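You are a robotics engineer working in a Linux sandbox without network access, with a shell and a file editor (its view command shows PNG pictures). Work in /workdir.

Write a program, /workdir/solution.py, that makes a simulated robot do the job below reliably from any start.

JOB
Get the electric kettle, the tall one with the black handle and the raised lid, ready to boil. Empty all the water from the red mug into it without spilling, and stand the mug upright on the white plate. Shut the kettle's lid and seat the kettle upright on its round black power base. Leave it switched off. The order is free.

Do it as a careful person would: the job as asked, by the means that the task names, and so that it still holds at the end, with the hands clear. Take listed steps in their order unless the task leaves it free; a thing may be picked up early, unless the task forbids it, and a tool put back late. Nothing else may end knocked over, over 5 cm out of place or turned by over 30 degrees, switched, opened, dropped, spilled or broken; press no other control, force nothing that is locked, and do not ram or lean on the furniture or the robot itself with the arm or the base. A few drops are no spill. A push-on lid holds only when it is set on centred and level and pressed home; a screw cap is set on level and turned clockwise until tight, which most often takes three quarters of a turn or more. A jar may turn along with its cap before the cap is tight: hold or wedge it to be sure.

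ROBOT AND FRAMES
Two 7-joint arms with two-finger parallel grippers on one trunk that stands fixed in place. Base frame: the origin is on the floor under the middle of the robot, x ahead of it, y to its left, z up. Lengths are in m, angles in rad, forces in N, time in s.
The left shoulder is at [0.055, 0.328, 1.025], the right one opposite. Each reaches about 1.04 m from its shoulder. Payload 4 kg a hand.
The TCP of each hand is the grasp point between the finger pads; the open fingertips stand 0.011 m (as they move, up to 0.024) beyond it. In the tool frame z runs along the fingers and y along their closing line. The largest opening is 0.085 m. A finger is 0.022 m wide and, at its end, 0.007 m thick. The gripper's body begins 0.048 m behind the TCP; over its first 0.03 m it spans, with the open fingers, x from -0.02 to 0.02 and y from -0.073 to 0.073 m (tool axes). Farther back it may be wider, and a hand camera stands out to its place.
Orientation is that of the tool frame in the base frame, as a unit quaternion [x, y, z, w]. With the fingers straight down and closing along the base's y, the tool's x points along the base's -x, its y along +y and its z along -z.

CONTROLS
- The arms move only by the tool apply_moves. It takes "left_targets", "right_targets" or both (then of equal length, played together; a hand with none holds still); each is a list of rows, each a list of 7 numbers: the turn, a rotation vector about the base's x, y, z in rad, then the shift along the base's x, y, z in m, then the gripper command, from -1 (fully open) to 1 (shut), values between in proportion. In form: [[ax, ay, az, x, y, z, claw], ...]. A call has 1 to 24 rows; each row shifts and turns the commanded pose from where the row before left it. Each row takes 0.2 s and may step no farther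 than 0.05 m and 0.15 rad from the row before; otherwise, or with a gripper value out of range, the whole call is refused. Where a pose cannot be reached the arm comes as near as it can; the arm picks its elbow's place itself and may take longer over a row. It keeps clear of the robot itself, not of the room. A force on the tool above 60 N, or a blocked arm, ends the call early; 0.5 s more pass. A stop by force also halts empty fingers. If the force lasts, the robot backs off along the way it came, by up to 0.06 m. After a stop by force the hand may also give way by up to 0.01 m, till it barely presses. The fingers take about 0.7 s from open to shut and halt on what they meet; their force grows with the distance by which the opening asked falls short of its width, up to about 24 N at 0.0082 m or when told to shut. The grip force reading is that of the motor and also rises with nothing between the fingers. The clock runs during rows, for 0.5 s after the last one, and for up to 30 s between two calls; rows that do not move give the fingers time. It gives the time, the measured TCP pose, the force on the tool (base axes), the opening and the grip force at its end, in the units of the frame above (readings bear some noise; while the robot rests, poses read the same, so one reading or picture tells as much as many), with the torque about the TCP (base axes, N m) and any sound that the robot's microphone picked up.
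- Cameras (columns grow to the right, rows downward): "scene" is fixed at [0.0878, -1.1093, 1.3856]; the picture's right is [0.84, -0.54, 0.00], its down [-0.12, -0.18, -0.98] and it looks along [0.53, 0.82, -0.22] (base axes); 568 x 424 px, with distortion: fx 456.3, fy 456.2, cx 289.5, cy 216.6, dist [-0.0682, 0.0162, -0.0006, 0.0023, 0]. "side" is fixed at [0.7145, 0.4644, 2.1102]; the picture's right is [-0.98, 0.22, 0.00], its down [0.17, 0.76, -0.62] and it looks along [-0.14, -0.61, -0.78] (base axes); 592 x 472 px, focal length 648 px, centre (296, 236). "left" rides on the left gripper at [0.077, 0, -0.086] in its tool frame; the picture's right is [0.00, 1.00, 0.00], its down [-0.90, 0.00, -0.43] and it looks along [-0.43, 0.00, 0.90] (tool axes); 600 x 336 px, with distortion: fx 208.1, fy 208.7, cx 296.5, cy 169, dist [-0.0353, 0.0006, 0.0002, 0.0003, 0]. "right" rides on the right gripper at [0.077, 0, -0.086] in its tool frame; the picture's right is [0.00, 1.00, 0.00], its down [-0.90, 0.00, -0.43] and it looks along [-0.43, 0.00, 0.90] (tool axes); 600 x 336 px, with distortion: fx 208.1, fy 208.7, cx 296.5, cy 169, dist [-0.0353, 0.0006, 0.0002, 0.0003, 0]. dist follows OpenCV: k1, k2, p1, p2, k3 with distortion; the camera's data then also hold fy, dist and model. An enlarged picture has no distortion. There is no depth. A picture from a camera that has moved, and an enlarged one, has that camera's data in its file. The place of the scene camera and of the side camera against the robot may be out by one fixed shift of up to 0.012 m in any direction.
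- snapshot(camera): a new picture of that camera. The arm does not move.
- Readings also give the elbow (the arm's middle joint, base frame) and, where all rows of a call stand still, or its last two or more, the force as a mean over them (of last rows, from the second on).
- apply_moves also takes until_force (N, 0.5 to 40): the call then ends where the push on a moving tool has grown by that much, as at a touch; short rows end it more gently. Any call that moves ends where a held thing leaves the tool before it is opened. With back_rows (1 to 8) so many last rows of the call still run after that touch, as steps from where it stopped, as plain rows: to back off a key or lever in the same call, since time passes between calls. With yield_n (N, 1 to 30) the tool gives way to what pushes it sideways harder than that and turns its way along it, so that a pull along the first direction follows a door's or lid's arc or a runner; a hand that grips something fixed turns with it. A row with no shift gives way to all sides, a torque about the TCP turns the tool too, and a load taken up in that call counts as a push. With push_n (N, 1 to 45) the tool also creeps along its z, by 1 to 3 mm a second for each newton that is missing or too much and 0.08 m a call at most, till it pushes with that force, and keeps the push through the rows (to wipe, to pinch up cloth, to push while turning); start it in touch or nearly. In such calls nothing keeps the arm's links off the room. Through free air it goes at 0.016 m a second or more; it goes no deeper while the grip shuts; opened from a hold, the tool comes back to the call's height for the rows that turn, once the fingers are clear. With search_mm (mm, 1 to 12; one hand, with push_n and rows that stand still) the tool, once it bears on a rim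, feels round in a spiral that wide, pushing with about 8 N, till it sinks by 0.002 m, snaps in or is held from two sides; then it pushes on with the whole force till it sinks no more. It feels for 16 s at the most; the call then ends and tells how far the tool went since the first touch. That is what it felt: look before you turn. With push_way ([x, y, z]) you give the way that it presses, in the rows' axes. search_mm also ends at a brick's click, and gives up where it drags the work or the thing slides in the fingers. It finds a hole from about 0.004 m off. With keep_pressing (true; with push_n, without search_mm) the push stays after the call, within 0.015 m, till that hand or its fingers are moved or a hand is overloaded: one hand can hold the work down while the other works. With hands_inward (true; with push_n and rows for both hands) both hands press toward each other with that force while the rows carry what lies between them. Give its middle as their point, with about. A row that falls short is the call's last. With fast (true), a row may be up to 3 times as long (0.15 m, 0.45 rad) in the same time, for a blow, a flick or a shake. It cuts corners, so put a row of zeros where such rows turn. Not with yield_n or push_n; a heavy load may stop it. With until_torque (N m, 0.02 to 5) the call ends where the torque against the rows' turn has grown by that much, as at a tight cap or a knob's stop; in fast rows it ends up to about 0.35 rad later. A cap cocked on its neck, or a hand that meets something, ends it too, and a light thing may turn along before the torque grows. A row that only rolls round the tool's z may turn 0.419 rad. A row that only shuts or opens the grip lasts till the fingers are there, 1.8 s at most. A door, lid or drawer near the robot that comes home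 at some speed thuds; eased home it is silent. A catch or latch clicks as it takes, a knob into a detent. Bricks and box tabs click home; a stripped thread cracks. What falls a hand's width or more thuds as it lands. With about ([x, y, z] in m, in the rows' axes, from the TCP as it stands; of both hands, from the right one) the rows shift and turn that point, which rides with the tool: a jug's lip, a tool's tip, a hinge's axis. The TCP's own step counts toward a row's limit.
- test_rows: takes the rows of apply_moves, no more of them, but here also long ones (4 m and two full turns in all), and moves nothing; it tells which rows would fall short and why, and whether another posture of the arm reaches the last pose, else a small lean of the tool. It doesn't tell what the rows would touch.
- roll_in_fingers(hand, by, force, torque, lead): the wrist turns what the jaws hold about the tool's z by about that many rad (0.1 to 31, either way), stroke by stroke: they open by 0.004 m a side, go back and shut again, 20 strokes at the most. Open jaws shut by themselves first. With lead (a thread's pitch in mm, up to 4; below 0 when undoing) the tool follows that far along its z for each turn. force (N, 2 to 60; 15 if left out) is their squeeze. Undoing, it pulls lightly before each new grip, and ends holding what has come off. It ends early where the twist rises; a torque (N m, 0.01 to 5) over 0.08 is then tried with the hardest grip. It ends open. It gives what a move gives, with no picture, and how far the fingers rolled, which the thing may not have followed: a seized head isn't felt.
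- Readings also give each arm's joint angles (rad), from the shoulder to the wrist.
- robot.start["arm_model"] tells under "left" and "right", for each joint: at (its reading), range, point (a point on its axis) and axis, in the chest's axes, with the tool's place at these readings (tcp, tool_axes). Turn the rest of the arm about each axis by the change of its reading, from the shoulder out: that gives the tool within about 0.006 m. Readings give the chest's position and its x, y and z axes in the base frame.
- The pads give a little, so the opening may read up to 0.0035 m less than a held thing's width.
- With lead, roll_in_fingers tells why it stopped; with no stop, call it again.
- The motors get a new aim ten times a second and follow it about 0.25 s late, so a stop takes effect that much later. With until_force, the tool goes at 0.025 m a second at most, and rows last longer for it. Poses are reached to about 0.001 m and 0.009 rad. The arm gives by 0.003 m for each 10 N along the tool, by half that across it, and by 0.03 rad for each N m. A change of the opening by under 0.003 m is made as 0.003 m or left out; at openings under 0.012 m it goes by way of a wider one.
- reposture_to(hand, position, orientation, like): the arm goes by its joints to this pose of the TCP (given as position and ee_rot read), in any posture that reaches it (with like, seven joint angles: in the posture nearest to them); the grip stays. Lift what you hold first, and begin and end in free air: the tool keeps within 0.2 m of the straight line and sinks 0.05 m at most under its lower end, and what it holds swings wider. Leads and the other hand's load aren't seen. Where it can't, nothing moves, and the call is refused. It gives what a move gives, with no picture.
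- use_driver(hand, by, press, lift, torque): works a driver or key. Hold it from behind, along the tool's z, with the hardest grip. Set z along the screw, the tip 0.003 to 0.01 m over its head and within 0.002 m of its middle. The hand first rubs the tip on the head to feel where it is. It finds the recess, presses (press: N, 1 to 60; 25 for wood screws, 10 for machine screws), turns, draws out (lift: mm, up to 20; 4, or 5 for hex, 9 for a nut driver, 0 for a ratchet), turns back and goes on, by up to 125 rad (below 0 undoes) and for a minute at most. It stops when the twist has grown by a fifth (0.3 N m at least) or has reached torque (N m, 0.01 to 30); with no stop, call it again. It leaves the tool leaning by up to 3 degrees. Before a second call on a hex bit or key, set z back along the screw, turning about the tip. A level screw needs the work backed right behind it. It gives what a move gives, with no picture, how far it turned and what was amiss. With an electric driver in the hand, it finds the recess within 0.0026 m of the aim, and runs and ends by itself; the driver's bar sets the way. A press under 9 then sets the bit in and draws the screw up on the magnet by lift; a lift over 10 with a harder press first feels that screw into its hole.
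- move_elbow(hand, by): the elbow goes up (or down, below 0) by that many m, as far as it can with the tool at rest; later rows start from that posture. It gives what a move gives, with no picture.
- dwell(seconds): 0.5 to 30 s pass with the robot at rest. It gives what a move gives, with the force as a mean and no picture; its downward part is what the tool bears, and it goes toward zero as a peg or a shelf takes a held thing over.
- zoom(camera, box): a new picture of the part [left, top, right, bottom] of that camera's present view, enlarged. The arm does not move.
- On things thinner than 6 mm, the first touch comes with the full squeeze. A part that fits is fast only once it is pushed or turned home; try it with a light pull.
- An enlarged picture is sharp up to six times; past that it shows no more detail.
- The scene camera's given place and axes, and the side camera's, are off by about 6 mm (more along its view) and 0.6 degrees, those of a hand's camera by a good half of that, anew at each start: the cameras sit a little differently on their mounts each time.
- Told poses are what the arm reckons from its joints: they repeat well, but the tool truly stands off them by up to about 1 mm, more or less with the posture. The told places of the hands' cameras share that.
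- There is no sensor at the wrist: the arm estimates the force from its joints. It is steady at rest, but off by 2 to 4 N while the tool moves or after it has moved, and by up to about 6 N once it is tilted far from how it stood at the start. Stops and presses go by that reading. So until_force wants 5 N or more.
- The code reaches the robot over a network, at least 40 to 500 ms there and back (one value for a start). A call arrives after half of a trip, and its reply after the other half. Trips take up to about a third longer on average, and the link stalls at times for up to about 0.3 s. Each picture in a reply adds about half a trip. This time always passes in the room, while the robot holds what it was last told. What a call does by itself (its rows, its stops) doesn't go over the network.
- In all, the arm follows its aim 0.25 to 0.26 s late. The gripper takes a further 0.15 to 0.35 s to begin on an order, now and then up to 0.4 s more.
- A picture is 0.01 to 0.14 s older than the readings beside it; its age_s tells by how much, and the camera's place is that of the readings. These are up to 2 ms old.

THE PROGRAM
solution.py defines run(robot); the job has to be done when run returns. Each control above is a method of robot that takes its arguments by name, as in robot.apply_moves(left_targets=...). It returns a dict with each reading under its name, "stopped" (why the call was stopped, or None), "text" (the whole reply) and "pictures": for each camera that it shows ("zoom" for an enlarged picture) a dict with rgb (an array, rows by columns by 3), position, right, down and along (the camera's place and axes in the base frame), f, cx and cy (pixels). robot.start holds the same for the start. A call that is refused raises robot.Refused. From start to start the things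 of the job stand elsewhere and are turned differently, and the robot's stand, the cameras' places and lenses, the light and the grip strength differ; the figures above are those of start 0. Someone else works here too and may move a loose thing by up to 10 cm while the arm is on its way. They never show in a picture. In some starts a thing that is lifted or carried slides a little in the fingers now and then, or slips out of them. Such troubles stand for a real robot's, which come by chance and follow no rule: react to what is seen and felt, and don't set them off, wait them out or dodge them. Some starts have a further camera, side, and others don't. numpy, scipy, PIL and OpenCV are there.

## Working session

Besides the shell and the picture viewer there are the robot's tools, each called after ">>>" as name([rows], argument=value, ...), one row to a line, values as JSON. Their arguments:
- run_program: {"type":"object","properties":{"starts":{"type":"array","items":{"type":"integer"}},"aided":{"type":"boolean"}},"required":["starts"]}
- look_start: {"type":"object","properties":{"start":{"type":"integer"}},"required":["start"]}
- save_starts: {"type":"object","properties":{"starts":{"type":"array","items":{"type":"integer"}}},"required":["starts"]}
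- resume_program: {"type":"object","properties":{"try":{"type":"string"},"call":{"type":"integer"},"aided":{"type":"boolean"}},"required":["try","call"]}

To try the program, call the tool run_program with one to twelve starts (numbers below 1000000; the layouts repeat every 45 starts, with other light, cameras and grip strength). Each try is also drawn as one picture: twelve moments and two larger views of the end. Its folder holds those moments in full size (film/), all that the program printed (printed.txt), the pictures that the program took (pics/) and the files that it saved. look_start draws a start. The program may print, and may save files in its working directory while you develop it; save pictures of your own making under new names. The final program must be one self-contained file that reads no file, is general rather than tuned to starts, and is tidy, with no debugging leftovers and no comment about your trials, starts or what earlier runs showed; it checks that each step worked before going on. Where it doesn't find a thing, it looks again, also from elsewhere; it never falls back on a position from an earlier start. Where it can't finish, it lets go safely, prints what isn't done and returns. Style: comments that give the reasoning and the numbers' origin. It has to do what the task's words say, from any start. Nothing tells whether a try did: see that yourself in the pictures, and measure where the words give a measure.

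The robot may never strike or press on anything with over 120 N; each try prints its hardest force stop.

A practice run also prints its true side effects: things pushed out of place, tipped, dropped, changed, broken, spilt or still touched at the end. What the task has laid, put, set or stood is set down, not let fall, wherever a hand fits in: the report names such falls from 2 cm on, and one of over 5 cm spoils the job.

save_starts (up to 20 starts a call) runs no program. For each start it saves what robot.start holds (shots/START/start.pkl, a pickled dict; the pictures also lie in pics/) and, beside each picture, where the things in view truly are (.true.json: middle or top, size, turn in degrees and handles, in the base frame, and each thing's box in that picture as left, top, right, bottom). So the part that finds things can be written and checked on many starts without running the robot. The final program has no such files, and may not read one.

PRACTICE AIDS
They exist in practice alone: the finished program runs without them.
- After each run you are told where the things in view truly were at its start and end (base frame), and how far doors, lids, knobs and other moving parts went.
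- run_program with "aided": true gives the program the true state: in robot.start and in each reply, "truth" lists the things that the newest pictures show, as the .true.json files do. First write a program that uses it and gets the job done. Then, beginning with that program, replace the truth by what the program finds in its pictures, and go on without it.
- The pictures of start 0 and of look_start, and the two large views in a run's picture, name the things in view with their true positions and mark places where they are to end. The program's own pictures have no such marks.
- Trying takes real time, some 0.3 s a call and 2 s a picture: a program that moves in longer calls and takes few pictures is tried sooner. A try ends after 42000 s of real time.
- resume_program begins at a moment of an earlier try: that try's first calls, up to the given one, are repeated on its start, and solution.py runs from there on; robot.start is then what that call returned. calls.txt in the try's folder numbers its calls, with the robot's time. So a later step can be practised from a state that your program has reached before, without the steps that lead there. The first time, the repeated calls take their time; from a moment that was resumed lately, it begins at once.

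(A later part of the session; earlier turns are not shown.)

```bash
cd /workdir && cat src/a_geometry.py src/b_things.py src/c_arm.py
```

```text
"""Empty the red mug into the kettle, stand it on the plate, shut the lid and seat the kettle.

The things are found with the hand cameras, by fitting their measured shapes to the pictures.
The right hand does the work; the left one watches, and helps where it reaches better.
Every move is picked from many candidates with a model of the arm and of what stands around.
Lengths are in m and angles in rad. A pose is a 4 x 4 matrix in the base frame.
"""
from collections import namedtuple
from itertools import product

import cv2
import numpy as np
from scipy.spatial import ConvexHull
from scipy.spatial.distance import cdist
from scipy.spatial.transform import Rotation

DEG = np.pi / 180
UP = np.array([0.0, 0.0, 1.0])
COUNTER = 0.92  # height of the worktop


class Failed(Exception):
    """A step cannot be finished; the message says why."""


# ---------------------------------------------------------------- geometry

def norm(v):
    return np.sqrt(np.einsum("...i,...i", v, v))


def unit(v):
    v = np.asarray(v, float)
    return v / (norm(v)[..., None] + 1e-12)


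def wrap(angle):
    return (angle + np.pi) % (2 * np.pi) - np.pi


def heading(azimuth):
    return np.stack([np.cos(azimuth), np.sin(azimuth), np.zeros_like(azimuth)], -1)


def bearing(v):
    return np.arctan2(v[..., 1], v[..., 0])


def pose(place=(0, 0, 0), turn=(0, 0, 0)):
    """Poses from places and rotation vectors."""
    place, turn = np.broadcast_arrays(np.asarray(place, float), np.asarray(turn, float))
    out = np.zeros(place.shape[:-1] + (4, 4))
    matrices = Rotation.from_rotvec(turn.reshape(-1, 3).copy()).as_matrix()
    out[..., :3, :3] = matrices.reshape(place.shape + (3,))
    out[..., :3, 3] = place
    out[..., 3, 3] = 1
    return out


def standing(place, yaw=0.0):
    return pose(place, np.multiply.outer(yaw, UP))


def aimed(place, azimuth, pitch):
    """The tool pointing along an azimuth and pitched down, with its camera on top."""
    level = pose(turn=np.pi * unit([1, 0, 1]))
    return standing(place, azimuth) @ pose(turn=np.multiply.outer(pitch, [0, 1, 0])) @ level


def origin(frame):
    return frame[..., :3, 3]


def yaw_of(frame):
    return bearing(frame[..., :3, 0])


def tilt_of(frame):
    return np.arccos(np.clip(frame[..., 2, 2], -1, 1))


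def inverse(frame):
    return np.linalg.inv(frame)


def apply(frame, points):
    """Points (n x 3) of a frame, or of each of many frames, in the base frame."""
    return points @ np.swapaxes(frame[..., :3, :3], -1, -2) + frame[..., None, :3, 3]


def shifted(frame, by):
    return pose(by) @ frame


def backed(tool, by):
    return tool @ pose([0, 0, -by])


def turned(frame, about, turn):
    about = np.asarray(about, float)
    return pose(about, turn) @ pose(-about) @ frame


def turn_between(first, last):
    change = last[..., :3, :3] @ np.swapaxes(first[..., :3, :3], -1, -2)
    return Rotation.from_matrix(change.reshape(-1, 3, 3)).as_rotvec().reshape(change.shape[:-1])


def alike(first, last, shift, turn):
    return norm(origin(last) - origin(first)) < shift and norm(turn_between(first, last)) < turn


def line(first, last, steps):
    """Poses on the straight way from first (left out) to last, along a new last list axis."""
    first, last = np.broadcast_arrays(first, last)
    part = np.linspace(0, 1, steps + 1)[1:, None]
    out = pose(turn=turn_between(first, last)[..., None, :] * part) @ first[..., None, :, :]
    out[..., :3, 3] = origin(first)[..., None, :] + (origin(last) - origin(first))[..., None, :] * part
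    return out


def route(keys, steps):
    """Straight legs through key poses, the first one included."""
    keys = np.broadcast_arrays(*keys)
    legs = [line(a, b, n) for a, b, n in zip(keys, keys[1:], steps)]
    return np.concatenate([keys[0][..., None, :, :]] + legs, -3)


def choices(*values):
    """All combinations of the values, as one flat array for each."""
    return [grid.ravel() for grid in np.meshgrid(*values, indexing="ij")]


def circle(radius, height, count):
    return radius * heading(np.arange(count) * 2 * np.pi / count) + height * UP


def resampled(corners, step):
    """Points at even steps along a polyline."""
    run = np.r_[0, np.cumsum(norm(np.diff(corners, axis=0)))]
    at = np.linspace(0, run[-1], int(run[-1] / step) + 2)
    return np.column_stack([np.interp(at, run, column) for column in corners.T])


def spheres(centres, radius):
    centres = np.asarray(centres, float).reshape(-1, 3)
    return np.column_stack([centres, np.full(len(centres), radius)])


def placed_spheres(rows, frame):
    return np.column_stack([apply(frame, rows[:, :3]), rows[:, 3]])


def to_polyline(points, corners):
    nearest = np.inf
    for a, b in zip(corners, corners[1:]):
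        along = np.clip((points - a) @ (b - a) / ((b - a) @ (b - a)), 0, 1)
        nearest = np.minimum(nearest, norm(points - a - along[..., None] * (b - a)))
    return nearest


def to_cylinder(points, radius, low, high):
    """Signed distance to a solid cylinder round the z axis."""
    out = np.hypot(points[..., 0], points[..., 1]) - radius
    over = np.maximum(low - points[..., 2], points[..., 2] - high)
    return np.hypot(np.maximum(out, 0), np.maximum(over, 0)) + np.minimum(np.maximum(out, over), 0)


# ---------------------------------------------------------------- edges
# An edge is a row of numbers: a point, the edge's direction there, a direction that leads out across
# it, its cue, and whether it shows only as part of the thing's outline.

# What the colour does on the way out across an edge, as weights of red, green and blue.
RED, WHITE, DARK, ANY = range(4)
CUES = np.array([[-0.8, 0.4, 0.4], [0, -0.5, -0.5], [1.3, 0.3, -0.6], [0, 0, 0]])
SPACING = 0.005


def edges(points, along, outward, cue, outline):
    return np.column_stack([points, along, outward, np.full((len(points), 2), [cue, outline])])


def ring(radius, height, cue, outline=False):
    outward = circle(1, 0, int(2 * np.pi * radius / SPACING))
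    return edges(radius * outward + height * UP, np.cross(UP, outward), outward, cue, outline)


def flanks(wall, eye, cue):
    """The two lines along which a round wall (rows of height and radius) turns away from the eye."""
    z, radius = resampled(wall, SPACING).T
    slope = np.gradient(radius, z)
    half = np.arccos(np.clip((radius + slope * (eye[2] - z)) / norm(eye[:2]), -1, 1))
    seen = (half > 0.3) & (half < np.pi - 0.3)
    z, radius, slope, half = (np.tile(column[seen], 2)[:, None] for column in (z, radius, slope, half))
    outward = heading(bearing(eye) + half[:, 0] * np.repeat([1, -1], seen.sum()))
    return edges(radius * outward + z * UP, UP + slope * outward, outward, cue, True)


def tube(corners, thick, wide, eye, cue, outline):
    """The two sides of a handle in the x-z plane, whose oval section has these half axes."""
    middle = resampled(corners, SPACING)
    along = unit(np.gradient(middle, axis=0))
    across = unit(np.cross(along, eye - middle))
    scale = np.array([thick, wide, thick])
    offset = scale * unit(scale * across)
    return np.vstack([edges(middle + side * offset, along, side * across, cue, outline) for side in (1, -1)])


def placed(rows, frame):
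    turn = frame[:3, :3].T
    return np.column_stack([apply(frame, rows[:, :3]), rows[:, 3:6] @ turn, rows[:, 6:9] @ turn, rows[:, 9:]])


# ---------------------------------------------------------------- the things
# Sizes are measured on enlarged pictures. Each thing's frame lies in the middle of its foot,
# with z up and x toward its handle. REACH is the radius of a ball round its middle that holds all
# of it; AROUND is how much free worktop is counted on beside it.

class Thing:
    HANDLE = None

    def __init__(self):
        self.pose = None

    @property
    def place(self):
        return origin(self.pose)

    @property
    def middle(self):
        return self.place + self.pose[:3, 2] * self.HEIGHT / 2

    def distance(self, points):
        """Signed distance of points in the base frame to the thing."""
        return self.solid((points - self.place) @ self.pose[:3, :3])


class Vessel(Thing):
    """A thing that is carried by its handle.

    It is gripped at GRIP, from SKEW to either side of the handle's direction, with the TCP SHORT of
    the bar. The fingers go in opened to GAP and shut to WIDTH. FOOT is the radius that it stands on.
    It weighs WEIGHT (N) when it is set down, sags by about SAG in the fingers, and is lifted by RISE
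    at a time, which lets it tip by no more than 10 degrees.
    """

    def sagged(self, angle):
        """Its pose in its own former frame after it has sagged about the grip."""
        return turned(np.eye(4), self.GRIP, [0, -angle, 0])

    def bottom(self, frame):
        return origin(frame)[..., 2] - self.FOOT * np.sin(tilt_of(frame))

    def at_height(self, frame, bottom):
        return shifted(frame, (bottom - self.bottom(frame))[..., None] * UP)

    def landing(self, hanging, rest):
        """How it meets its resting place if it hangs aslant: with the foot's lowest point in place."""
        frame = standing([0, 0, 0], yaw_of(rest) - yaw_of(hanging)) @ hanging
        low = -self.FOOT * unit((inverse(rest) @ frame)[..., 2:3, :3] * [1, 1, 0])
        return shifted(frame, (apply(rest, low) - apply(frame, low))[..., 0, :])


class Mug(Vessel):
    name = "mug"
    RADIUS, HEIGHT, REACH, AROUND, FOOT = 0.039, 0.095, 0.09, 0.09, 0.037
    HANDLE = np.array([[0.041, 0, 0.073], [0.0463, 0, 0.081], [0.053, 0, 0.083], [0.0624, 0, 0.0786],
                       [0.070, 0, 0.068], [0.072, 0, 0.0575], [0.0696, 0, 0.0475], [0.0633, 0, 0.036],
                       [0.056, 0, 0.0265], [0.047, 0, 0.0204], [0.0395, 0, 0.014]])
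    GRIP, SKEW, SHORT, PITCHES = np.array([0.0695, 0, 0.056]), 100 * DEG, 0.007, (25, 18, 35)
    GAP, WIDTH = 0.024, 0.013
    MARK = 0.0966, [(0.0385, WHITE)], RED
    WEIGHT, SAG, RISE = 2, 11 * DEG, 0.015

    def carried(self, frame):
        """It is kept level, however it sags in the fingers."""
        return standing(origin(frame), yaw_of(frame))

    def solid(self, points):
        return np.minimum(to_cylinder(points, self.RADIUS, 0, self.HEIGHT), to_polyline(points, self.HANDLE) - 0.0045)

    def edges(self, eye):
        wall = np.array([[0.007, 0.0381], [0.09, 0.0399]])
        return np.vstack([ring(0.0382, 0.0966, WHITE), ring(0.0381, 0.006, RED, True), flanks(wall, eye, RED),
                          tube(self.HANDLE, 0.0046, 0.0072, eye, RED, True)])

    def hull(self):
        wall = [circle(self.RADIUS - 0.004, z, 14) for z in np.linspace(0.004, self.HEIGHT - 0.004, 5)]
        return np.vstack([spheres(wall, 0.005), spheres(resampled(self.HANDLE, 0.015), 0.007)])


class Kettle(Vessel):
    name = "kettle"
    RADIUS, HEIGHT, REACH, AROUND, FOOT = 0.0675, 0.215, 0.23, 0.12, 0.064
    WALL = np.array([[0.014, 0.067], [0.05, 0.0675], [0.10, 0.0657], [0.165, 0.0603], [0.215, 0.055]])  # z, radius
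    HANDLE = np.array([[0.060, 0, 0.207], [0.092, 0, 0.2045], [0.105, 0, 0.197], [0.1124, 0, 0.182],
                       [0.115, 0, 0.073], [0.108, 0, 0.059], [0.096, 0, 0.051], [0.070, 0, 0.0454]])
    GRIP, SKEW, SHORT, PITCHES = np.array([0.1135, 0, 0.15]), 94 * DEG, 0.003, (40, 30, 50, 20)
    GAP, WIDTH = 0.046, 0.026
    MARK = 0.215, [(0.0525, DARK), (0.058, WHITE)], DARK
    WEIGHT, SAG, RISE = 17, 8 * DEG, 0.03
    SWITCH = np.array([[0.070, 0, 0.022], [0.108, 0, 0.023]])
    SPOUT = np.array([[-0.052, 0, 0.195], [-0.062, 0, 0.211]])
    HINGE = np.array([0.0595, 0, 0.219])
    KNOB = np.array([-0.016, 0, 0.026])  # its top, from the middle of the lid
    RAISED = 82 * DEG

    def __init__(self):
        super().__init__()
        self.lid = self.RAISED

    def carried(self, frame):
        """It is left to hang as it does: levelling it would only pry the fingers apart."""
        return frame

    def lid_frame(self):
        """The middle of the lid in the kettle's frame; z is the lid's outer side."""
        return pose(self.HINGE, [0, self.lid, 0]) @ pose([-0.057, 0, 0])

    def solid(self, points):
        on_lid = apply(inverse(self.lid_frame()), points)
        dome = 0.009 * np.maximum(1 - (norm(on_lid[..., :2]) / 0.057) ** 2, 0)
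        return np.minimum.reduce([
            to_cylinder(points, np.interp(points[..., 2], *self.WALL.T), 0, self.HEIGHT),
            to_polyline(points, self.HANDLE) - 0.013,
            to_polyline(points, self.SWITCH) - 0.011,
            to_polyline(points, self.SPOUT) - 0.007,
            np.maximum(to_cylinder(on_lid, 0.057, -0.002, dome), -0.047 - on_lid[..., 0]),  # cut off at the spout
            to_cylinder(on_lid - self.KNOB, 0.012, -0.02, 0)])

    def edges(self, eye):
        lid = ring(0.057, 0, ANY)
        return np.vstack([
            ring(0.0538, self.HEIGHT, DARK), ring(0.0565, self.HEIGHT, WHITE),  # the bright rim
            ring(0.0567, 0.201, ANY), ring(0.0607, 0.165, ANY),  # the chrome band
            ring(0.0668, 0.014, ANY), flanks(self.WALL, eye, ANY), tube(self.HANDLE, 0.0098, 0.0164, eye, ANY, False),
            placed(lid[lid[:, 0] > -0.043], self.lid_frame())])

    def hull(self):
        wall = [circle(radius - 0.011, z, 12) for z, radius in self.WALL]
        rest = np.vstack([resampled(self.HANDLE, 0.03), self.SWITCH, self.SPOUT])
        return np.vstack([spheres(wall, 0.013), spheres(rest, 0.013)])


class Plate(Thing):
    name = "plate"
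    RADIUS, HEIGHT, REACH, AROUND = 0.1, 0.0208, 0.1, 0.03
    FLOOR = 0.0065
    MARK = 0.0208, [(0.0997, WHITE)], WHITE

    def solid(self, points):
        return to_cylinder(points, self.RADIUS, 0, self.HEIGHT)

    def edges(self, eye):
        return ring(0.0997, self.HEIGHT, WHITE)

    def seat(self):
        return standing(self.place + self.FLOOR * UP)


class Base(Thing):
    name = "power base"
    RADIUS, HEIGHT, REACH, AROUND = 0.078, 0.023, 0.08, 0.02
    FLOOR = 0.016
    MARK = 0.02, [(0.0774, DARK)], DARK

    def solid(self, points):
        return to_cylinder(points, self.RADIUS, 0, self.HEIGHT)

    def edges(self, eye):
        return np.vstack([ring(0.0774, 0.0226, DARK, True), ring(0.078, 0.002, DARK, True), ring(0.067, 0.0158, ANY)])

    def seat(self):
        return self.pose @ pose(self.FLOOR * UP, [0, 0, -yaw_of(self.pose)])


class Fingers(Thing):
    """The light strips on top of a hand's open pads. They show where its camera truly sits."""
    TOP, INNER, OUTER, ROOT = 0.011, 0.0442, 0.0494, -0.0261

    def __init__(self, arm):
        self.pose = arm.pose

    def solid(self, points):
        return np.ones(points.shape[:-1])

    def edges(self, eye):
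        parts = []
        for side in (-1, 1):
            for across, outward in ((self.INNER, -side), (self.OUTER, side)):
                points = np.linspace([self.TOP, side * across, self.ROOT + 0.004], [self.TOP, side * across, -0.003], 24)
                parts.append(edges(points, [UP] * 24, [[0, outward, 0]] * 24, WHITE, False))
            points = np.linspace([self.TOP, side * 0.046, self.ROOT], [self.TOP, side * 0.048, self.ROOT], 12)
            parts.append(edges(points, [[0, 1, 0]] * 12, [-UP] * 12, WHITE, False))
        return np.vstack(parts)

# ---------------------------------------------------------------- the arms

OPEN = 0.085
WRIST = 0.31  # from the TCP back to the wrist's centre


def fingertip(gap):
    """How far the fingertips stand beyond the TCP; they swing forward as they close."""
    return np.interp(gap, [0, 0.025, 0.047, 0.07, OPEN], [0.0245, 0.024, 0.021, 0.016, 0.011])


def hand_hull(gap):
    """Spheres (x, y, z, radius) in the tool frame that cover the hand, measured on side views."""
    tip, half = fingertip(gap), gap / 2
    x, y, z = choices([-0.005, 0.005], [-1, 1], [0.006, 0.018, 0.030])
    parts = [spheres(np.column_stack([x, y * (half + 0.0065), tip - z]), 0.0065)]
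    x, y = choices([-0.006, 0.006], [-1, 1])
    knuckle, root = np.array([half + 0.015, tip - 0.051]), np.array([0.046 + 0.12 * gap, -0.072])
    for across, back in (knuckle, (knuckle + root) / 2, root):
        parts.append(spheres(np.column_stack([x, y * across, np.full(4, back)]), 0.013))
    x, y = choices([-0.012, 0, 0.012], [-0.014, 0, 0.014])
    return np.vstack(parts + [
        spheres(np.column_stack([x, y, np.full(9, -0.058)]), 0.010),  # palm
        spheres([[0, 0, -0.085]], 0.030),
        spheres([[0, 0, z] for z in (-0.115, -0.15, -0.19, -0.23, -0.27)], 0.042),
        spheres([[0, 0, -WRIST]], 0.055),
        spheres([[0.079, 0, -0.095], [-0.043, 0, -0.088], [-0.043, 0, -0.108]], 0.021),  # camera, its weight
        spheres([[0.053, y, -0.152] for y in (-0.03, 0, 0.03)], 0.021)])  # the wrist's own camera housing


class Chain:
    """One arm's kinematics, for many postures at once."""

    def __init__(self, start, side):
        model = start["arm_model"][side]
        chest = pose(start["chest position"])
        chest[:3, :3] = np.transpose(start["chest axes"])
        tool = pose(model["tcp"], Rotation.from_matrix(np.transpose(model["tool_axes"])).as_rotvec())
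        self.tool = chest @ tool
        self.rest = np.array(model["at"])
        # The robot drops its elbow rather than turn a joint on past 2.8 rad.
        self.low, self.high = np.clip(np.transpose(model["range"]), -2.8, 2.8)
        self.points = apply(chest, np.array(model["point"]))
        self.axes = unit(np.array(model["axis"]) @ chest[:3, :3].T)
        self.cross = np.cross(np.eye(3), self.axes[:, None])
        self.shoulder = self.points[1]

    def forward(self, angles):
        """The tool's poses, and the joints' places and axes, for n x 7 angles."""
        count, change = len(angles), angles - self.rest
        turn, shift = np.tile(np.eye(3), (count, 1, 1)), np.zeros((count, 3))
        points, axes = np.empty((count, 7, 3)), np.empty((count, 7, 3))
        for i, cross in enumerate(self.cross):
            points[:, i], axes[:, i] = turn @ self.points[i] + shift, turn @ self.axes[i]
            angle = change[:, i, None, None]
            turn = turn @ (np.eye(3) + np.sin(angle) * cross + (1 - np.cos(angle)) * (cross @ cross))
            shift = points[:, i] - turn @ self.points[i]
        moved = np.tile(np.eye(4), (count, 1, 1))
        moved[:, :3, :3], moved[:, :3, 3] = turn, shift
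        return moved @ self.tool, points, axes

    def solve(self, angles, goal, rounds, swing=0.0):
        """Damped least squares. The spare freedom keeps the joints off their ends, and the elbow
        up or swung to the left by an angle about the line from the shoulder to the wrist."""
        middle, half = (self.high + self.low) / 2, (self.high - self.low) / 2
        line_out = unit(origin(backed(goal, WRIST)) - self.shoulder)
        aside, swing = unit(np.cross(UP, line_out)), np.asarray(swing)[..., None]
        lean = (np.cos(swing) * np.cross(line_out, aside) + np.sin(swing) * aside)[..., None, :]
        for left in range(rounds, -1, -1):
            tool, points, axes = self.forward(angles)
            twist = np.cross(tool[:, :3, :3], goal[..., :3, :3], axis=-2).sum(-1) / 2
            error = np.hstack([origin(goal) - origin(tool), WRIST * twist])
            if not left:
                flipped = np.einsum("...ij,...ij", tool[:, :3, :3], goal[..., :3, :3]) < 1
                return angles, norm(error) + flipped
            jacobian = np.concatenate([np.cross(axes, origin(tool)[:, None] - points), WRIST * axes], 2)
            rise = (np.cross(axes, points[:, 3:4] - points) * lean).sum(-1) * (np.arange(7) < 3)
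            wish = (0.5 * rise - 0.4 * ((angles - middle) / half) ** 7) * (left > 2)
            error -= np.einsum("nij,ni->nj", jacobian, wish)
            weights = np.linalg.solve(np.swapaxes(jacobian, 1, 2) @ jacobian + 1e-4 * np.eye(6), error[..., None])
            step = (jacobian @ weights)[..., 0] + wish
            step *= np.minimum(1, 0.4 / (np.abs(step).max(1, keepdims=True) + 1e-9))
            angles = np.clip(angles + step, self.low, self.high)

    def seeds(self, goals):
        """Two first guesses for each goal: elbow up, the wrist bent to either side."""
        wrists = [(1.2, 1, -1.2), (-1.2, 1, 1.2)]
        angles = np.tile([[0, 0.2, 0, 1.5, *wrist] for wrist in wrists], (len(goals), 1, 1))
        toward = bearing(origin(backed(goals, WRIST)) - self.shoulder)
        angles[..., 0] = (toward * np.sign(self.axes[0, 2]))[:, None]
        return angles.reshape(-1, 7)

    def postures(self, goal):
        """The postures for one pose, the least twisted first."""
        angles, error = self.solve(self.seeds(goal[None]), goal, 40)
        return angles[np.argsort(norm(angles) + 1000 * error)]

    def follow(self, angles, paths):
        """Postures along n paths, and each path's least distance to a joint's end (-1: not followed)."""
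        postures, slack = [], np.full(len(paths), np.inf)
        for i in range(paths.shape[1]):
            before = angles
            angles, error = self.solve(angles, paths[:, i], 5 if i else 25)
            # Near a singular posture the joints race; such a path is as bad as one out of reach.
            lost = (error > 0.004) | ((np.abs(angles - before).max(1) > 0.9) & (i > 0))
            # The elbow's last 0.35 rad before it is straight add under 0.012 m of reach.
            ends = np.minimum(np.minimum(angles - self.low, self.high - angles).min(1), angles[:, 3] - 0.35)
            slack = np.where(lost, -1, np.minimum(slack, ends))
            postures.append(angles)
        return np.stack(postures, 1), slack

    def links(self, angles):
        """Centres of spheres of 0.055 m along the upper arm's outer half and the forearm."""
        joints = self.forward(angles.reshape(-1, 7))[1]
        part = np.linspace(0, 1, 5)[:, None]
        pieces = [joints[:, None, a] + part * (joints[:, None, b] - joints[:, None, a]) for a, b in ((2, 3), (3, 5))]
        return np.concatenate(pieces, 1).reshape(angles.shape[:-1] + (10, 3))


class Arm:
    """One arm: its last readings and its elementary moves."""

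    def __init__(self, robot, side):
        self.robot, self.side = robot, side
        self.chain = Chain(robot.start, side)
        self.claw = -1.0
        self.load = self.hold = None  # the thing held, and its pose in the tool frame
        self.heard = ""
        self.read(robot.start)

    def read(self, reply):
        def reading(name):
            return np.array(reply[f"{self.side}_{name}"], float)

        self.pose = pose(reading("position"), Rotation.from_quat(reading("ee_rot")).as_rotvec())
        self.angles, self.force = reading("joint angles"), reading("ft_force")
        self.gap = float(reading("finger_gap"))
        self.heard += " ".join(row for row in reply["text"].splitlines() if row.startswith("heard"))
        if self.load:
            self.load.pose = self.pose @ self.hold
        return reply

    def hull(self):
        return np.vstack([placed_spheres(hand_hull(self.gap), self.pose), spheres(self.chain.links(self.angles), 0.055)])

    def rows(self, path, step, turn):
        """Rows of even speed from the present pose through the poses of a path."""
        keys = np.concatenate([self.pose[None], np.reshape(path, (-1, 4, 4))])
        turns = turn_between(keys[:-1], keys[1:])
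        spans = np.maximum(norm(np.diff(origin(keys), axis=0)) / step, norm(turns) / turn) + 1e-6
        run = np.r_[0, np.cumsum(spans)]
        # The speed rises and falls over two rows, so that water and loads stay calm.
        speed = np.ones(int(np.ceil(run[-1])) + 2)
        speed[[0, -1]] = 0.35
        at = np.cumsum(speed) * run[-1] / speed.sum()
        leg = np.clip(np.searchsorted(run, at) - 1, 0, len(spans) - 1)
        part = ((at - run[leg]) / spans[leg])[:, None]
        poses = pose(turn=turns[leg] * part) @ keys[leg]
        poses[:, :3, 3] = origin(keys[leg]) + part * (origin(keys[leg + 1]) - origin(keys[leg]))
        return self.steps(poses)

    def steps(self, poses):
        poses = np.concatenate([self.pose[None], poses])
        moves = np.hstack([turn_between(poses[:-1], poses[1:]), np.diff(origin(poses), axis=0)])
        return [[*map(float, move), self.claw] for move in moves]

    def play(self, rows, **options):
        """Runs rows; returns why the arm stopped early, or None."""
        for part in np.array_split(np.arange(len(rows)), -(-len(rows) // 24)):
            targets = {f"{self.side}_targets": [rows[i] for i in part]}
            reply = self.read(self.robot.apply_moves(**targets, **options))
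            if reply["stopped"]:
                return reply["stopped"]
        return None

    def move(self, path, step=0.03, turn=0.1, **options):
        return self.play(self.rows(path, step, turn), **options)

    def at(self, goal):
        return alike(self.pose, goal, 0.008, 0.06)

    def set_gap(self, gap):
        self.claw = float(np.clip(1 - 2 * gap / OPEN, -1, 1))
        self.play([[0.0] * 6 + [self.claw]])

    def rest(self, seconds):
        self.read(self.robot.dwell(seconds=seconds))

    def can_follow(self, path):
        """The robot's own verdict on a path from here, since it picks its elbow itself."""
        picked = path[np.unique(np.linspace(0, len(path) - 1, 24).round().astype(int))]
        reply = self.robot.test_rows(**{f"{self.side}_targets": self.steps(picked)})
        return "would fall short" not in reply["text"]

    def reposture(self, angles, goal=None):
        goal = self.chain.forward(angles[None])[0][0] if goal is None else goal
        try:
            self.read(self.robot.reposture_to(
                hand=self.side, position=origin(goal).tolist(), like=angles.tolist(),
                orientation=Rotation.from_matrix(goal[:3, :3]).as_quat().tolist()))
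        except self.robot.Refused:
            return False
        return self.at(goal)
```

```bash
cd /workdir && cat src/d_plan.py
```

```text
# ---------------------------------------------------------------- planning

# A stretch of each of n candidate moves: the tool's poses (n x m), the opening, the thing carried
# with its n poses in the tool frame, and the things that may come nearer than usual, and how near.
Leg = namedtuple("Leg", "path gap load near", defaults=(None, {}))
Plan = namedtuple("Plan", "cost arm paths angles gap")
# Ways to hold a thing: its n poses in the tool frame with their costs, and the openings before and on it.
Grasps = namedtuple("Grasps", "thing holds costs gap width")

ROOM, EASE = 0.012, 0.04  # the least clearance allowed, and the one past which more is worth nothing
TOUCH = -1.0  # the clearance allowed to a thing that is meant to be touched
BACK = 0.1  # from this far back the hand goes in for a grasp
HIGH = 1.33  # the raised lid ends at 1.24, and a change of posture may sink the tool by 0.05
POUR = 112 * DEG  # the mug runs dry at about 100 degrees

# Places high over the front of the worktop from which a hand sees it: TCP, azimuth, pitch.
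# The first one is where the hand waits and watches while the other one works.
LOOKOUTS = {side: [aimed(place, azimuth * DEG, pitch * DEG) for place, azimuth, pitch in rows] for side, rows in {
    "right": [([0.45, -0.58, 1.36], 30, 30), ([0.45, -0.33, 1.35], 0, 50), ([0.50, -0.06, 1.35], 10, 50),
              ([0.58, -0.30, 1.35], -30, 45), ([0.45, -0.62, 1.35], -5, 45)],
    "left": [([0.52, 0.36, 1.36], -62, 20), ([0.40, 0.24, 1.38], -40, 35), ([0.68, 0.26, 1.36], -80, 22)]}.items()}


def pitch_of(tool):
    return np.arcsin(np.clip(-tool[..., 2, 2], -1, 1))


def raised(arm, tool):
    """The tool taken up above all things; made less steep, and drawn in, as the arm needs to get there."""
    outward = heading(bearing(origin(tool) - arm.chain.shoulder))
    steep = np.maximum(pitch_of(tool) - 55 * DEG, 0)
    tool = turned(tool, origin(tool), steep[..., None] * np.cross(outward, UP))
    lift = np.maximum(HIGH - origin(tool)[..., 2], 0)[..., None] * UP
    wrist = origin(backed(tool, WRIST)) + lift - arm.chain.shoulder
    span = np.sqrt(np.maximum(0.66 ** 2 - wrist[..., 2] ** 2, 0.3 ** 2))
    excess = np.maximum(norm(wrist[..., :2]) - span, 0)
    return shifted(tool, lift - excess[..., None] * heading(bearing(wrist)))


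def approach(arm, grasps):
    """Down from above, then in along the fingers."""
    grasp = grasps.thing.pose @ inverse(grasps.holds)
    ready = backed(grasp, BACK)
    return [Leg(route([raised(arm, ready), ready], [4]), grasps.gap),
            Leg(line(ready, grasp, 8), grasps.gap, None, {grasps.thing: -0.001})]


def retreat(arm, grasp, gap, thing):
    ready = backed(grasp, BACK)
    return [Leg(route([grasp, ready, raised(arm, ready)], [4, 4])[:, 1:], gap, None, {thing: TOUCH})]


def spread(legs, index):
    """Legs repeated so that each candidate can go on in several ways."""
    return [leg._replace(path=leg.path[index], load=leg.load and (leg.load[0], leg.load[1][index])) for leg in legs]


class Planner:
    """Makes candidates for each step and ranks those that the arm can follow without touching."""

    EARLY = 0.015

    def __init__(self, arms, things):
        self.arms, self.things = arms, things
        self.mug, self.kettle, self.plate, self.base = things
        self.waiting = {}  # for each arm, the spheres that cover the other one at its first lookout
        for arm, other in zip(arms, arms[::-1]):
            tool = LOOKOUTS[other.side][0]
            hull = np.vstack([placed_spheres(hand_hull(OPEN), tool),
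                              spheres(other.chain.links(other.chain.postures(tool)[0]), 0.055)])
            self.waiting[arm] = np.vstack([hull[hull[:, 3] > 0.02], spheres(origin(backed(tool, 0.035)), 0.07)])

    def stray(self, centres, radii):
        """How deep spheres dip into unknown space.

        Only the room between the robot and the things is known to be free. Beyond it stand walls
        and appliances, taken to be up to 0.35 m tall.
        """
        edge = [thing.place + circle(thing.RADIUS + thing.AROUND, 0, 16) for thing in self.things]
        outline = ConvexHull(np.vstack(edge + [[[0, 0.7, 0], [0, -0.7, 0]]])[:, :2]).equations
        outside = (centres[..., :2] @ outline[:, :2].T + outline[:, 2]).max(-1)
        return np.maximum(np.minimum(outside, COUNTER + 0.35 - centres[..., 2]) + radii, 0)

    def snug(self, hull):
        """Clearances for a move out of a tight spot: what is near the spheres already may stay as near."""
        rooms = {thing: (thing.distance(hull[:, :3]) - hull[:, 3]).min() - 0.003 for thing in self.things}
        return {thing: room for thing, room in rooms.items() if room < ROOM}

    def judge(self, arm, centres, radii, near):
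        """The cost of spheres along each of n paths: infinite if they come too near to anything."""
        spare = np.full(centres.shape[:-1], np.inf)
        radii, tight = np.broadcast_to(radii, spare.shape), np.zeros(spare.shape, bool)
        for thing in self.things:
            if near.get(thing) != TOUCH:
                close = norm(centres - thing.middle) < thing.REACH + EASE + radii
                room = thing.distance(centres[close]) - radii[close]
                tight[close] |= room < near.get(thing, ROOM)
                if thing not in near:
                    spare[close] = np.minimum(spare[close], room)
        big, other = radii > 0.03, self.waiting[arm]
        tight[big] |= (cdist(centres[big], other[:, :3]) - other[:, 3]).min(1) - radii[big] < 0.04
        cost = 25 * np.maximum(EASE - spare.min((1, 2)), 0) + 25 * self.stray(centres, radii).max((1, 2))
        return np.where(tight.any((1, 2)), np.inf, cost)

    def weigh(self, arm, legs, cost):
        """Adds to the costs what the hand and its load meet along the legs."""
        cost = cost.copy()
        for leg in legs:
            wrist = origin(backed(leg.path, WRIST))
            span = norm(wrist - arm.chain.shoulder)
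            # The arm folds to 0.25 m and stretches to 0.735 m; the trunk stands behind x = 0.1.
            cost[((span < 0.26) | (span > 0.725) | (wrist[..., 0] < 0.12)).any(1)] = np.inf
        worst = np.zeros(len(cost))
        for leg in legs:
            hand, near = hand_hull(leg.gap), {**leg.near, **({leg.load[0]: TOUCH} if leg.load else {})}
            alive = np.flatnonzero(np.isfinite(cost + worst))
            for part in np.array_split(alive, len(alive) // 200 + 1) if len(alive) else []:
                centres = apply(leg.path[part], hand[:, :3])
                added = self.judge(arm, centres, hand[:, 3], near)
                added[(centres[..., 2] - hand[:, 3]).min((1, 2)) < COUNTER + 0.01] = np.inf
                if leg.load:
                    hull, frames = leg.load[0].hull(), leg.path[part] @ leg.load[1][part, None]
                    added = np.maximum(added, self.judge(arm, apply(frames, hull[:, :3]), hull[:, 3], near))
                worst[part] = np.maximum(worst[part], added)
        return cost + worst

    def rank(self, arm, legs, cost, from_here=False):
        """The best plans among candidates, best first; from_here keeps the arm's present posture."""
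        cost = self.weigh(arm, legs, cost)
        order = np.argsort(cost)[:np.isfinite(cost).sum()]
        found = []
        for first in range(0, min(len(order), 480), 60):
            picked = order[first:first + 60]
            if len(found) >= 6 and cost[picked[0]] > found[0].cost:
                break
            paths = np.concatenate([leg.path[picked] for leg in legs], 1)
            if from_here:
                seeds = np.tile(arm.angles, (len(picked), 1))
            else:
                seeds = arm.chain.seeds(paths[:, 0])
                picked, paths = np.repeat(picked, 2), np.repeat(paths, 2, 0)
            postures, slack = arm.chain.follow(seeds, paths)
            good = np.flatnonzero(slack > (0 if from_here else 0.05))
            if len(good):
                links = arm.chain.links(postures[good])
                totals = cost[picked[good]] + 4 * np.maximum(0.4 - slack[good], 0)
                totals += self.judge(arm, links, 0.055, {leg.load[0]: TOUCH for leg in legs if leg.load})
                # An elbow that hangs out to the side sweeps over what stands beside the robot.
                totals += 20 * np.maximum(1.33 - links[..., 4, 2].min(1), 0)
                found += [Plan(total, arm, [leg.path[picked[i]] for leg in legs], postures[i, 0], legs[0].gap)
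                          for total, i in zip(totals, good) if np.isfinite(total)]
                found.sort(key=lambda plan: plan.cost)
        return found

    def fetch(self, arm, grasps, uses, sag=np.eye(4)):
        """Plans that take a thing and go on with one of the moves that uses(arm, tool, hold) offers."""
        legs = approach(arm, grasps)
        keep = np.flatnonzero(np.isfinite(self.weigh(arm, legs, grasps.costs)))
        if not len(keep):
            return []
        index, more, added = uses(arm, legs[-1].path[keep, -1], grasps.holds[keep] @ sag)
        return self.rank(arm, spread(legs, keep[index]) + more, grasps.costs[keep[index]] + added)

    def go_on(self, arm, uses):
        """The same for a thing that is held already."""
        return self.rank(arm, *uses(arm, arm.pose[None], arm.hold[None])[1:], from_here=True)

    def exits(self, arm):
        """Ways for an empty hand out from between the things and up.

        A finger in a handle's loop leaves it most freely on a flat way; so flat ways come first.
        """
        slope, length = choices(np.array([0, 0.5, 1, 1.6]) * pitch_of(arm.pose), [0.07, 0.11, 0.04, 0])
        way = np.sin(slope)[:, None] * UP - np.cos(slope)[:, None] * heading(bearing(arm.pose[:3, 2]))
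        clear = shifted(arm.pose, length[:, None] * way)
        near = self.snug(placed_spheres(hand_hull(arm.gap), arm.pose))
        legs = [Leg(line(arm.pose, clear, 8), arm.gap, None, near), Leg(line(clear, raised(arm, clear), 8), arm.gap)]
        return self.rank(arm, legs, np.abs(slope - 0.5 * pitch_of(arm.pose)) + 5 * np.abs(length - 0.08), from_here=True)

    # Both vessels are taken by the upright part of the handle, from the side, with one finger
    # through the loop. The jaws then close in the plane in which the weight tries to tip them and
    # hold by their shape, and the hand stays far from the water. It comes in a little from the
    # outside, which keeps its knuckle off the wall.

    def by_handle(self, thing):
        side, pitch = choices([-1, 1], np.array(thing.PITCHES) * DEG)
        tool = backed(aimed(thing.GRIP, side * thing.SKEW, pitch), thing.SHORT)
        return Grasps(thing, inverse(tool), 1.5 * np.abs(pitch - thing.PITCHES[0] * DEG), thing.GAP, thing.WIDTH)

    def by_body(self):
        """Across the mug's top from any side but those where a finger would meet the handle."""
        azimuth, pitch = choices(np.r_[-50:51:10, 130:231:10] * DEG, np.array([40, 55, 70, 89]) * DEG)
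        tool = backed(aimed([0, 0, Mug.HEIGHT - 0.02], azimuth, pitch), 0.002)
        costs = np.abs(np.sin(azimuth)) + 0.5 * np.abs(pitch - 55 * DEG)
        return Grasps(self.mug, inverse(tool), costs, OPEN, 2 * Mug.RADIUS)

    def swivels(self, grasps, yaw):
        """Turning a thing where it stands, as near to a yaw as one grasp allows; None if it is there."""
        thing = grasps.thing
        wanted = wrap(yaw - yaw_of(thing.pose))
        turns = wanted + np.arange(-360, 361, 10) * DEG
        turns = turns[(np.abs(wrap(turns - wanted)) < abs(wanted) - 15 * DEG) & (np.abs(turns) < 200 * DEG)]
        costs = 3 * np.abs(wrap(turns - wanted)) + 0.2 * np.abs(turns)
        near = self.snug(placed_spheres(thing.hull(), thing.pose))

        def uses(arm, tool, hold):
            index, pick = choices(np.arange(len(tool)), np.arange(len(turns)))
            turning = standing([0, 0, 0], np.outer(turns[pick], np.linspace(0, 1, 11)[1:]))
            path = thing.pose @ turning @ inverse(hold[index])[:, None]
            legs = [Leg(path, grasps.width, (thing, hold[index]), near)]
            return index, legs + retreat(arm, path[:, -1], grasps.gap, thing), costs[pick]
        return uses if len(turns) else None

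    # A carry has three legs, after each of which there is a look, and a fourth that does the work.

    def pours(self, arm, tool, hold):
        """The mug goes up, to the kettle, and through the tilt, over the lip opposite its handle."""
        index, yaw, side, extra, detour = choices(
            np.arange(len(tool)), np.arange(-180, 180, 15) * DEG, np.array([0, -20, 20, -40, 40]) * DEG,
            [0, 0.015, 0.035], [0.05, 0.13])
        tool, hold = tool[index], hold[index]
        mug = tool @ hold
        way = -heading(yaw + side)
        tilts = np.linspace(0, POUR, 9)
        # At first the water clings to the mug's wall and runs back along it, so the lip begins beyond
        # the middle of the mouth; later the water flies on, and the lip draws back. It stays as low
        # as the mug's wall allows over the kettle's rim.
        ahead = np.interp(tilts, [60 * DEG, 90 * DEG], [self.EARLY, -0.012])
        height = 0.014 + np.maximum(np.minimum(Mug.HEIGHT * np.cos(tilts), (ahead + 0.057) / np.tan(tilts + 1e-6)), 0.006)
        mouth = apply(self.kettle.pose, Kettle.HEIGHT * UP[None]) + extra[:, None] * UP
        lip = mouth[:, None] + ahead[:, None] * way[:, None] + height[:, None] * UP
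        from_lip = standing(-Mug.RADIUS * way - Mug.HEIGHT * UP, yaw)
        tilting = pose(lip, np.cross(UP, way)[:, None] * tilts[:, None]) @ from_lip[:, None]
        beside = shifted(tilting[:, 0], -detour[:, None] * way)
        lifted = self.mug.at_height(self.mug.carried(mug), origin(beside)[:, 2])
        grip, load = inverse(hold)[:, None], (self.mug, hold)
        near = self.snug(placed_spheres(self.mug.hull(), self.mug.pose))
        legs = [Leg(route([mug, lifted], [4]) @ grip, Mug.WIDTH, load, {self.kettle: 0.005, **near}),
                Leg(line(lifted, beside, 7) @ grip, Mug.WIDTH, load),
                Leg(line(beside, tilting[:, 0], 2) @ grip, Mug.WIDTH, load),
                Leg(tilting[:, 1:] @ grip, Mug.WIDTH, load, {self.kettle: 0.009})]
        return index, legs, 40 * extra + 0.2 * np.abs(wrap(yaw - yaw_of(mug))) + 1.2 * np.abs(side) + detour

    def deliveries(self, thing, dish):
        """A vessel goes onto its dish, low over the worktop where there is room, and the hand away."""
        def uses(arm, tool, hold):
            index, yaw, bow, height = choices(
                np.arange(len(tool)), np.arange(-180, 180, 10) * DEG, [0, 0.06, 0.12, -0.1], [0.045, 0.135])
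            tool, hold = tool[index], hold[index]
            now = tool @ hold
            landed = thing.landing(thing.carried(now), dish.seat() @ standing([0, 0, 0], yaw))
            hover = shifted(landed, 0.03 * UP)
            level = np.maximum.reduce([COUNTER + height, thing.bottom(now), thing.bottom(hover)])
            lifted, over = thing.at_height(thing.carried(now), level), thing.at_height(hover, level)
            aside = np.cross(UP, unit(origin(over) - origin(lifted)))
            middle = shifted(line(lifted, over, 2)[:, 0], bow[:, None] * aside)
            grip, load = inverse(hold)[:, None], (thing, hold)
            near = {**self.snug(placed_spheres(thing.hull(), thing.pose)), dish: TOUCH}
            legs = [Leg(route([now, lifted], [2]) @ grip, thing.WIDTH, load, near),
                    Leg(line(lifted, middle, 6) @ grip, thing.WIDTH, load, near),
                    Leg(route([middle, over, hover], [6, 3])[:, 1:] @ grip, thing.WIDTH, load, {dish: TOUCH}),
                    Leg(line(hover, landed, 1) @ grip, thing.WIDTH, load, {self.plate: TOUCH, self.base: TOUCH})]
            cost = 2 * np.abs(bow) + 20 * (height - 0.045) + 0.15 * np.abs(wrap(yaw - yaw_of(now)))
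            if thing is self.mug:  # a handle that points at the power base would stand in the kettle's way
                cost += 0.3 * np.maximum(np.cos(yaw - bearing(self.base.place - dish.place)), 0)
            return index, legs + retreat(arm, landed @ grip[:, 0], thing.GAP, thing), cost
        return uses

    # The lid falls shut once it is pushed a little way, and latches when its knob is pressed.

    def nudges(self, arm):
        kettle = self.kettle
        azimuth, pitch = choices(np.arange(-120, 121, 15) * DEG, np.array([25, 40, 55]) * DEG)
        way = -kettle.pose[:3, 0]
        edge = apply(kettle.pose @ kettle.lid_frame(), np.array([[-0.02, 0, 0]]))[0]
        touch = backed(aimed(edge, azimuth, pitch), fingertip(0) - 0.005)
        ready, past = shifted(touch, -0.065 * way), shifted(touch, 0.03 * way)
        legs = [Leg(route([raised(arm, ready), ready], [4]), 0), Leg(line(ready, past, 4), 0, None, {kettle: TOUCH}),
                Leg(line(past, raised(arm, past), 2), 0, None, {kettle: TOUCH})]
        return self.rank(arm, legs, 0.5 * (1 - np.cos(azimuth - bearing(way))) + np.abs(pitch - 40 * DEG))

    def presses(self, arm):
        kettle = self.kettle
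        azimuth, pitch = choices(np.arange(-120, 121, 15) * DEG, np.array([35, 45, 55, 65]) * DEG)
        knob = apply(kettle.pose @ kettle.lid_frame(), Kettle.KNOB[None])[0]
        touch = backed(aimed(knob + 0.007 * UP, azimuth, pitch), fingertip(0) - 0.003)
        ready = shifted(touch, 0.035 * UP)
        legs = [Leg(route([raised(arm, ready), ready], [2]), 0), Leg(line(ready, touch, 2), 0, None, {kettle: TOUCH}),
                Leg(line(touch, raised(arm, ready), 2), 0, None, {kettle: TOUCH})]
        return self.rank(arm, legs, np.abs(pitch - 60 * DEG))
```

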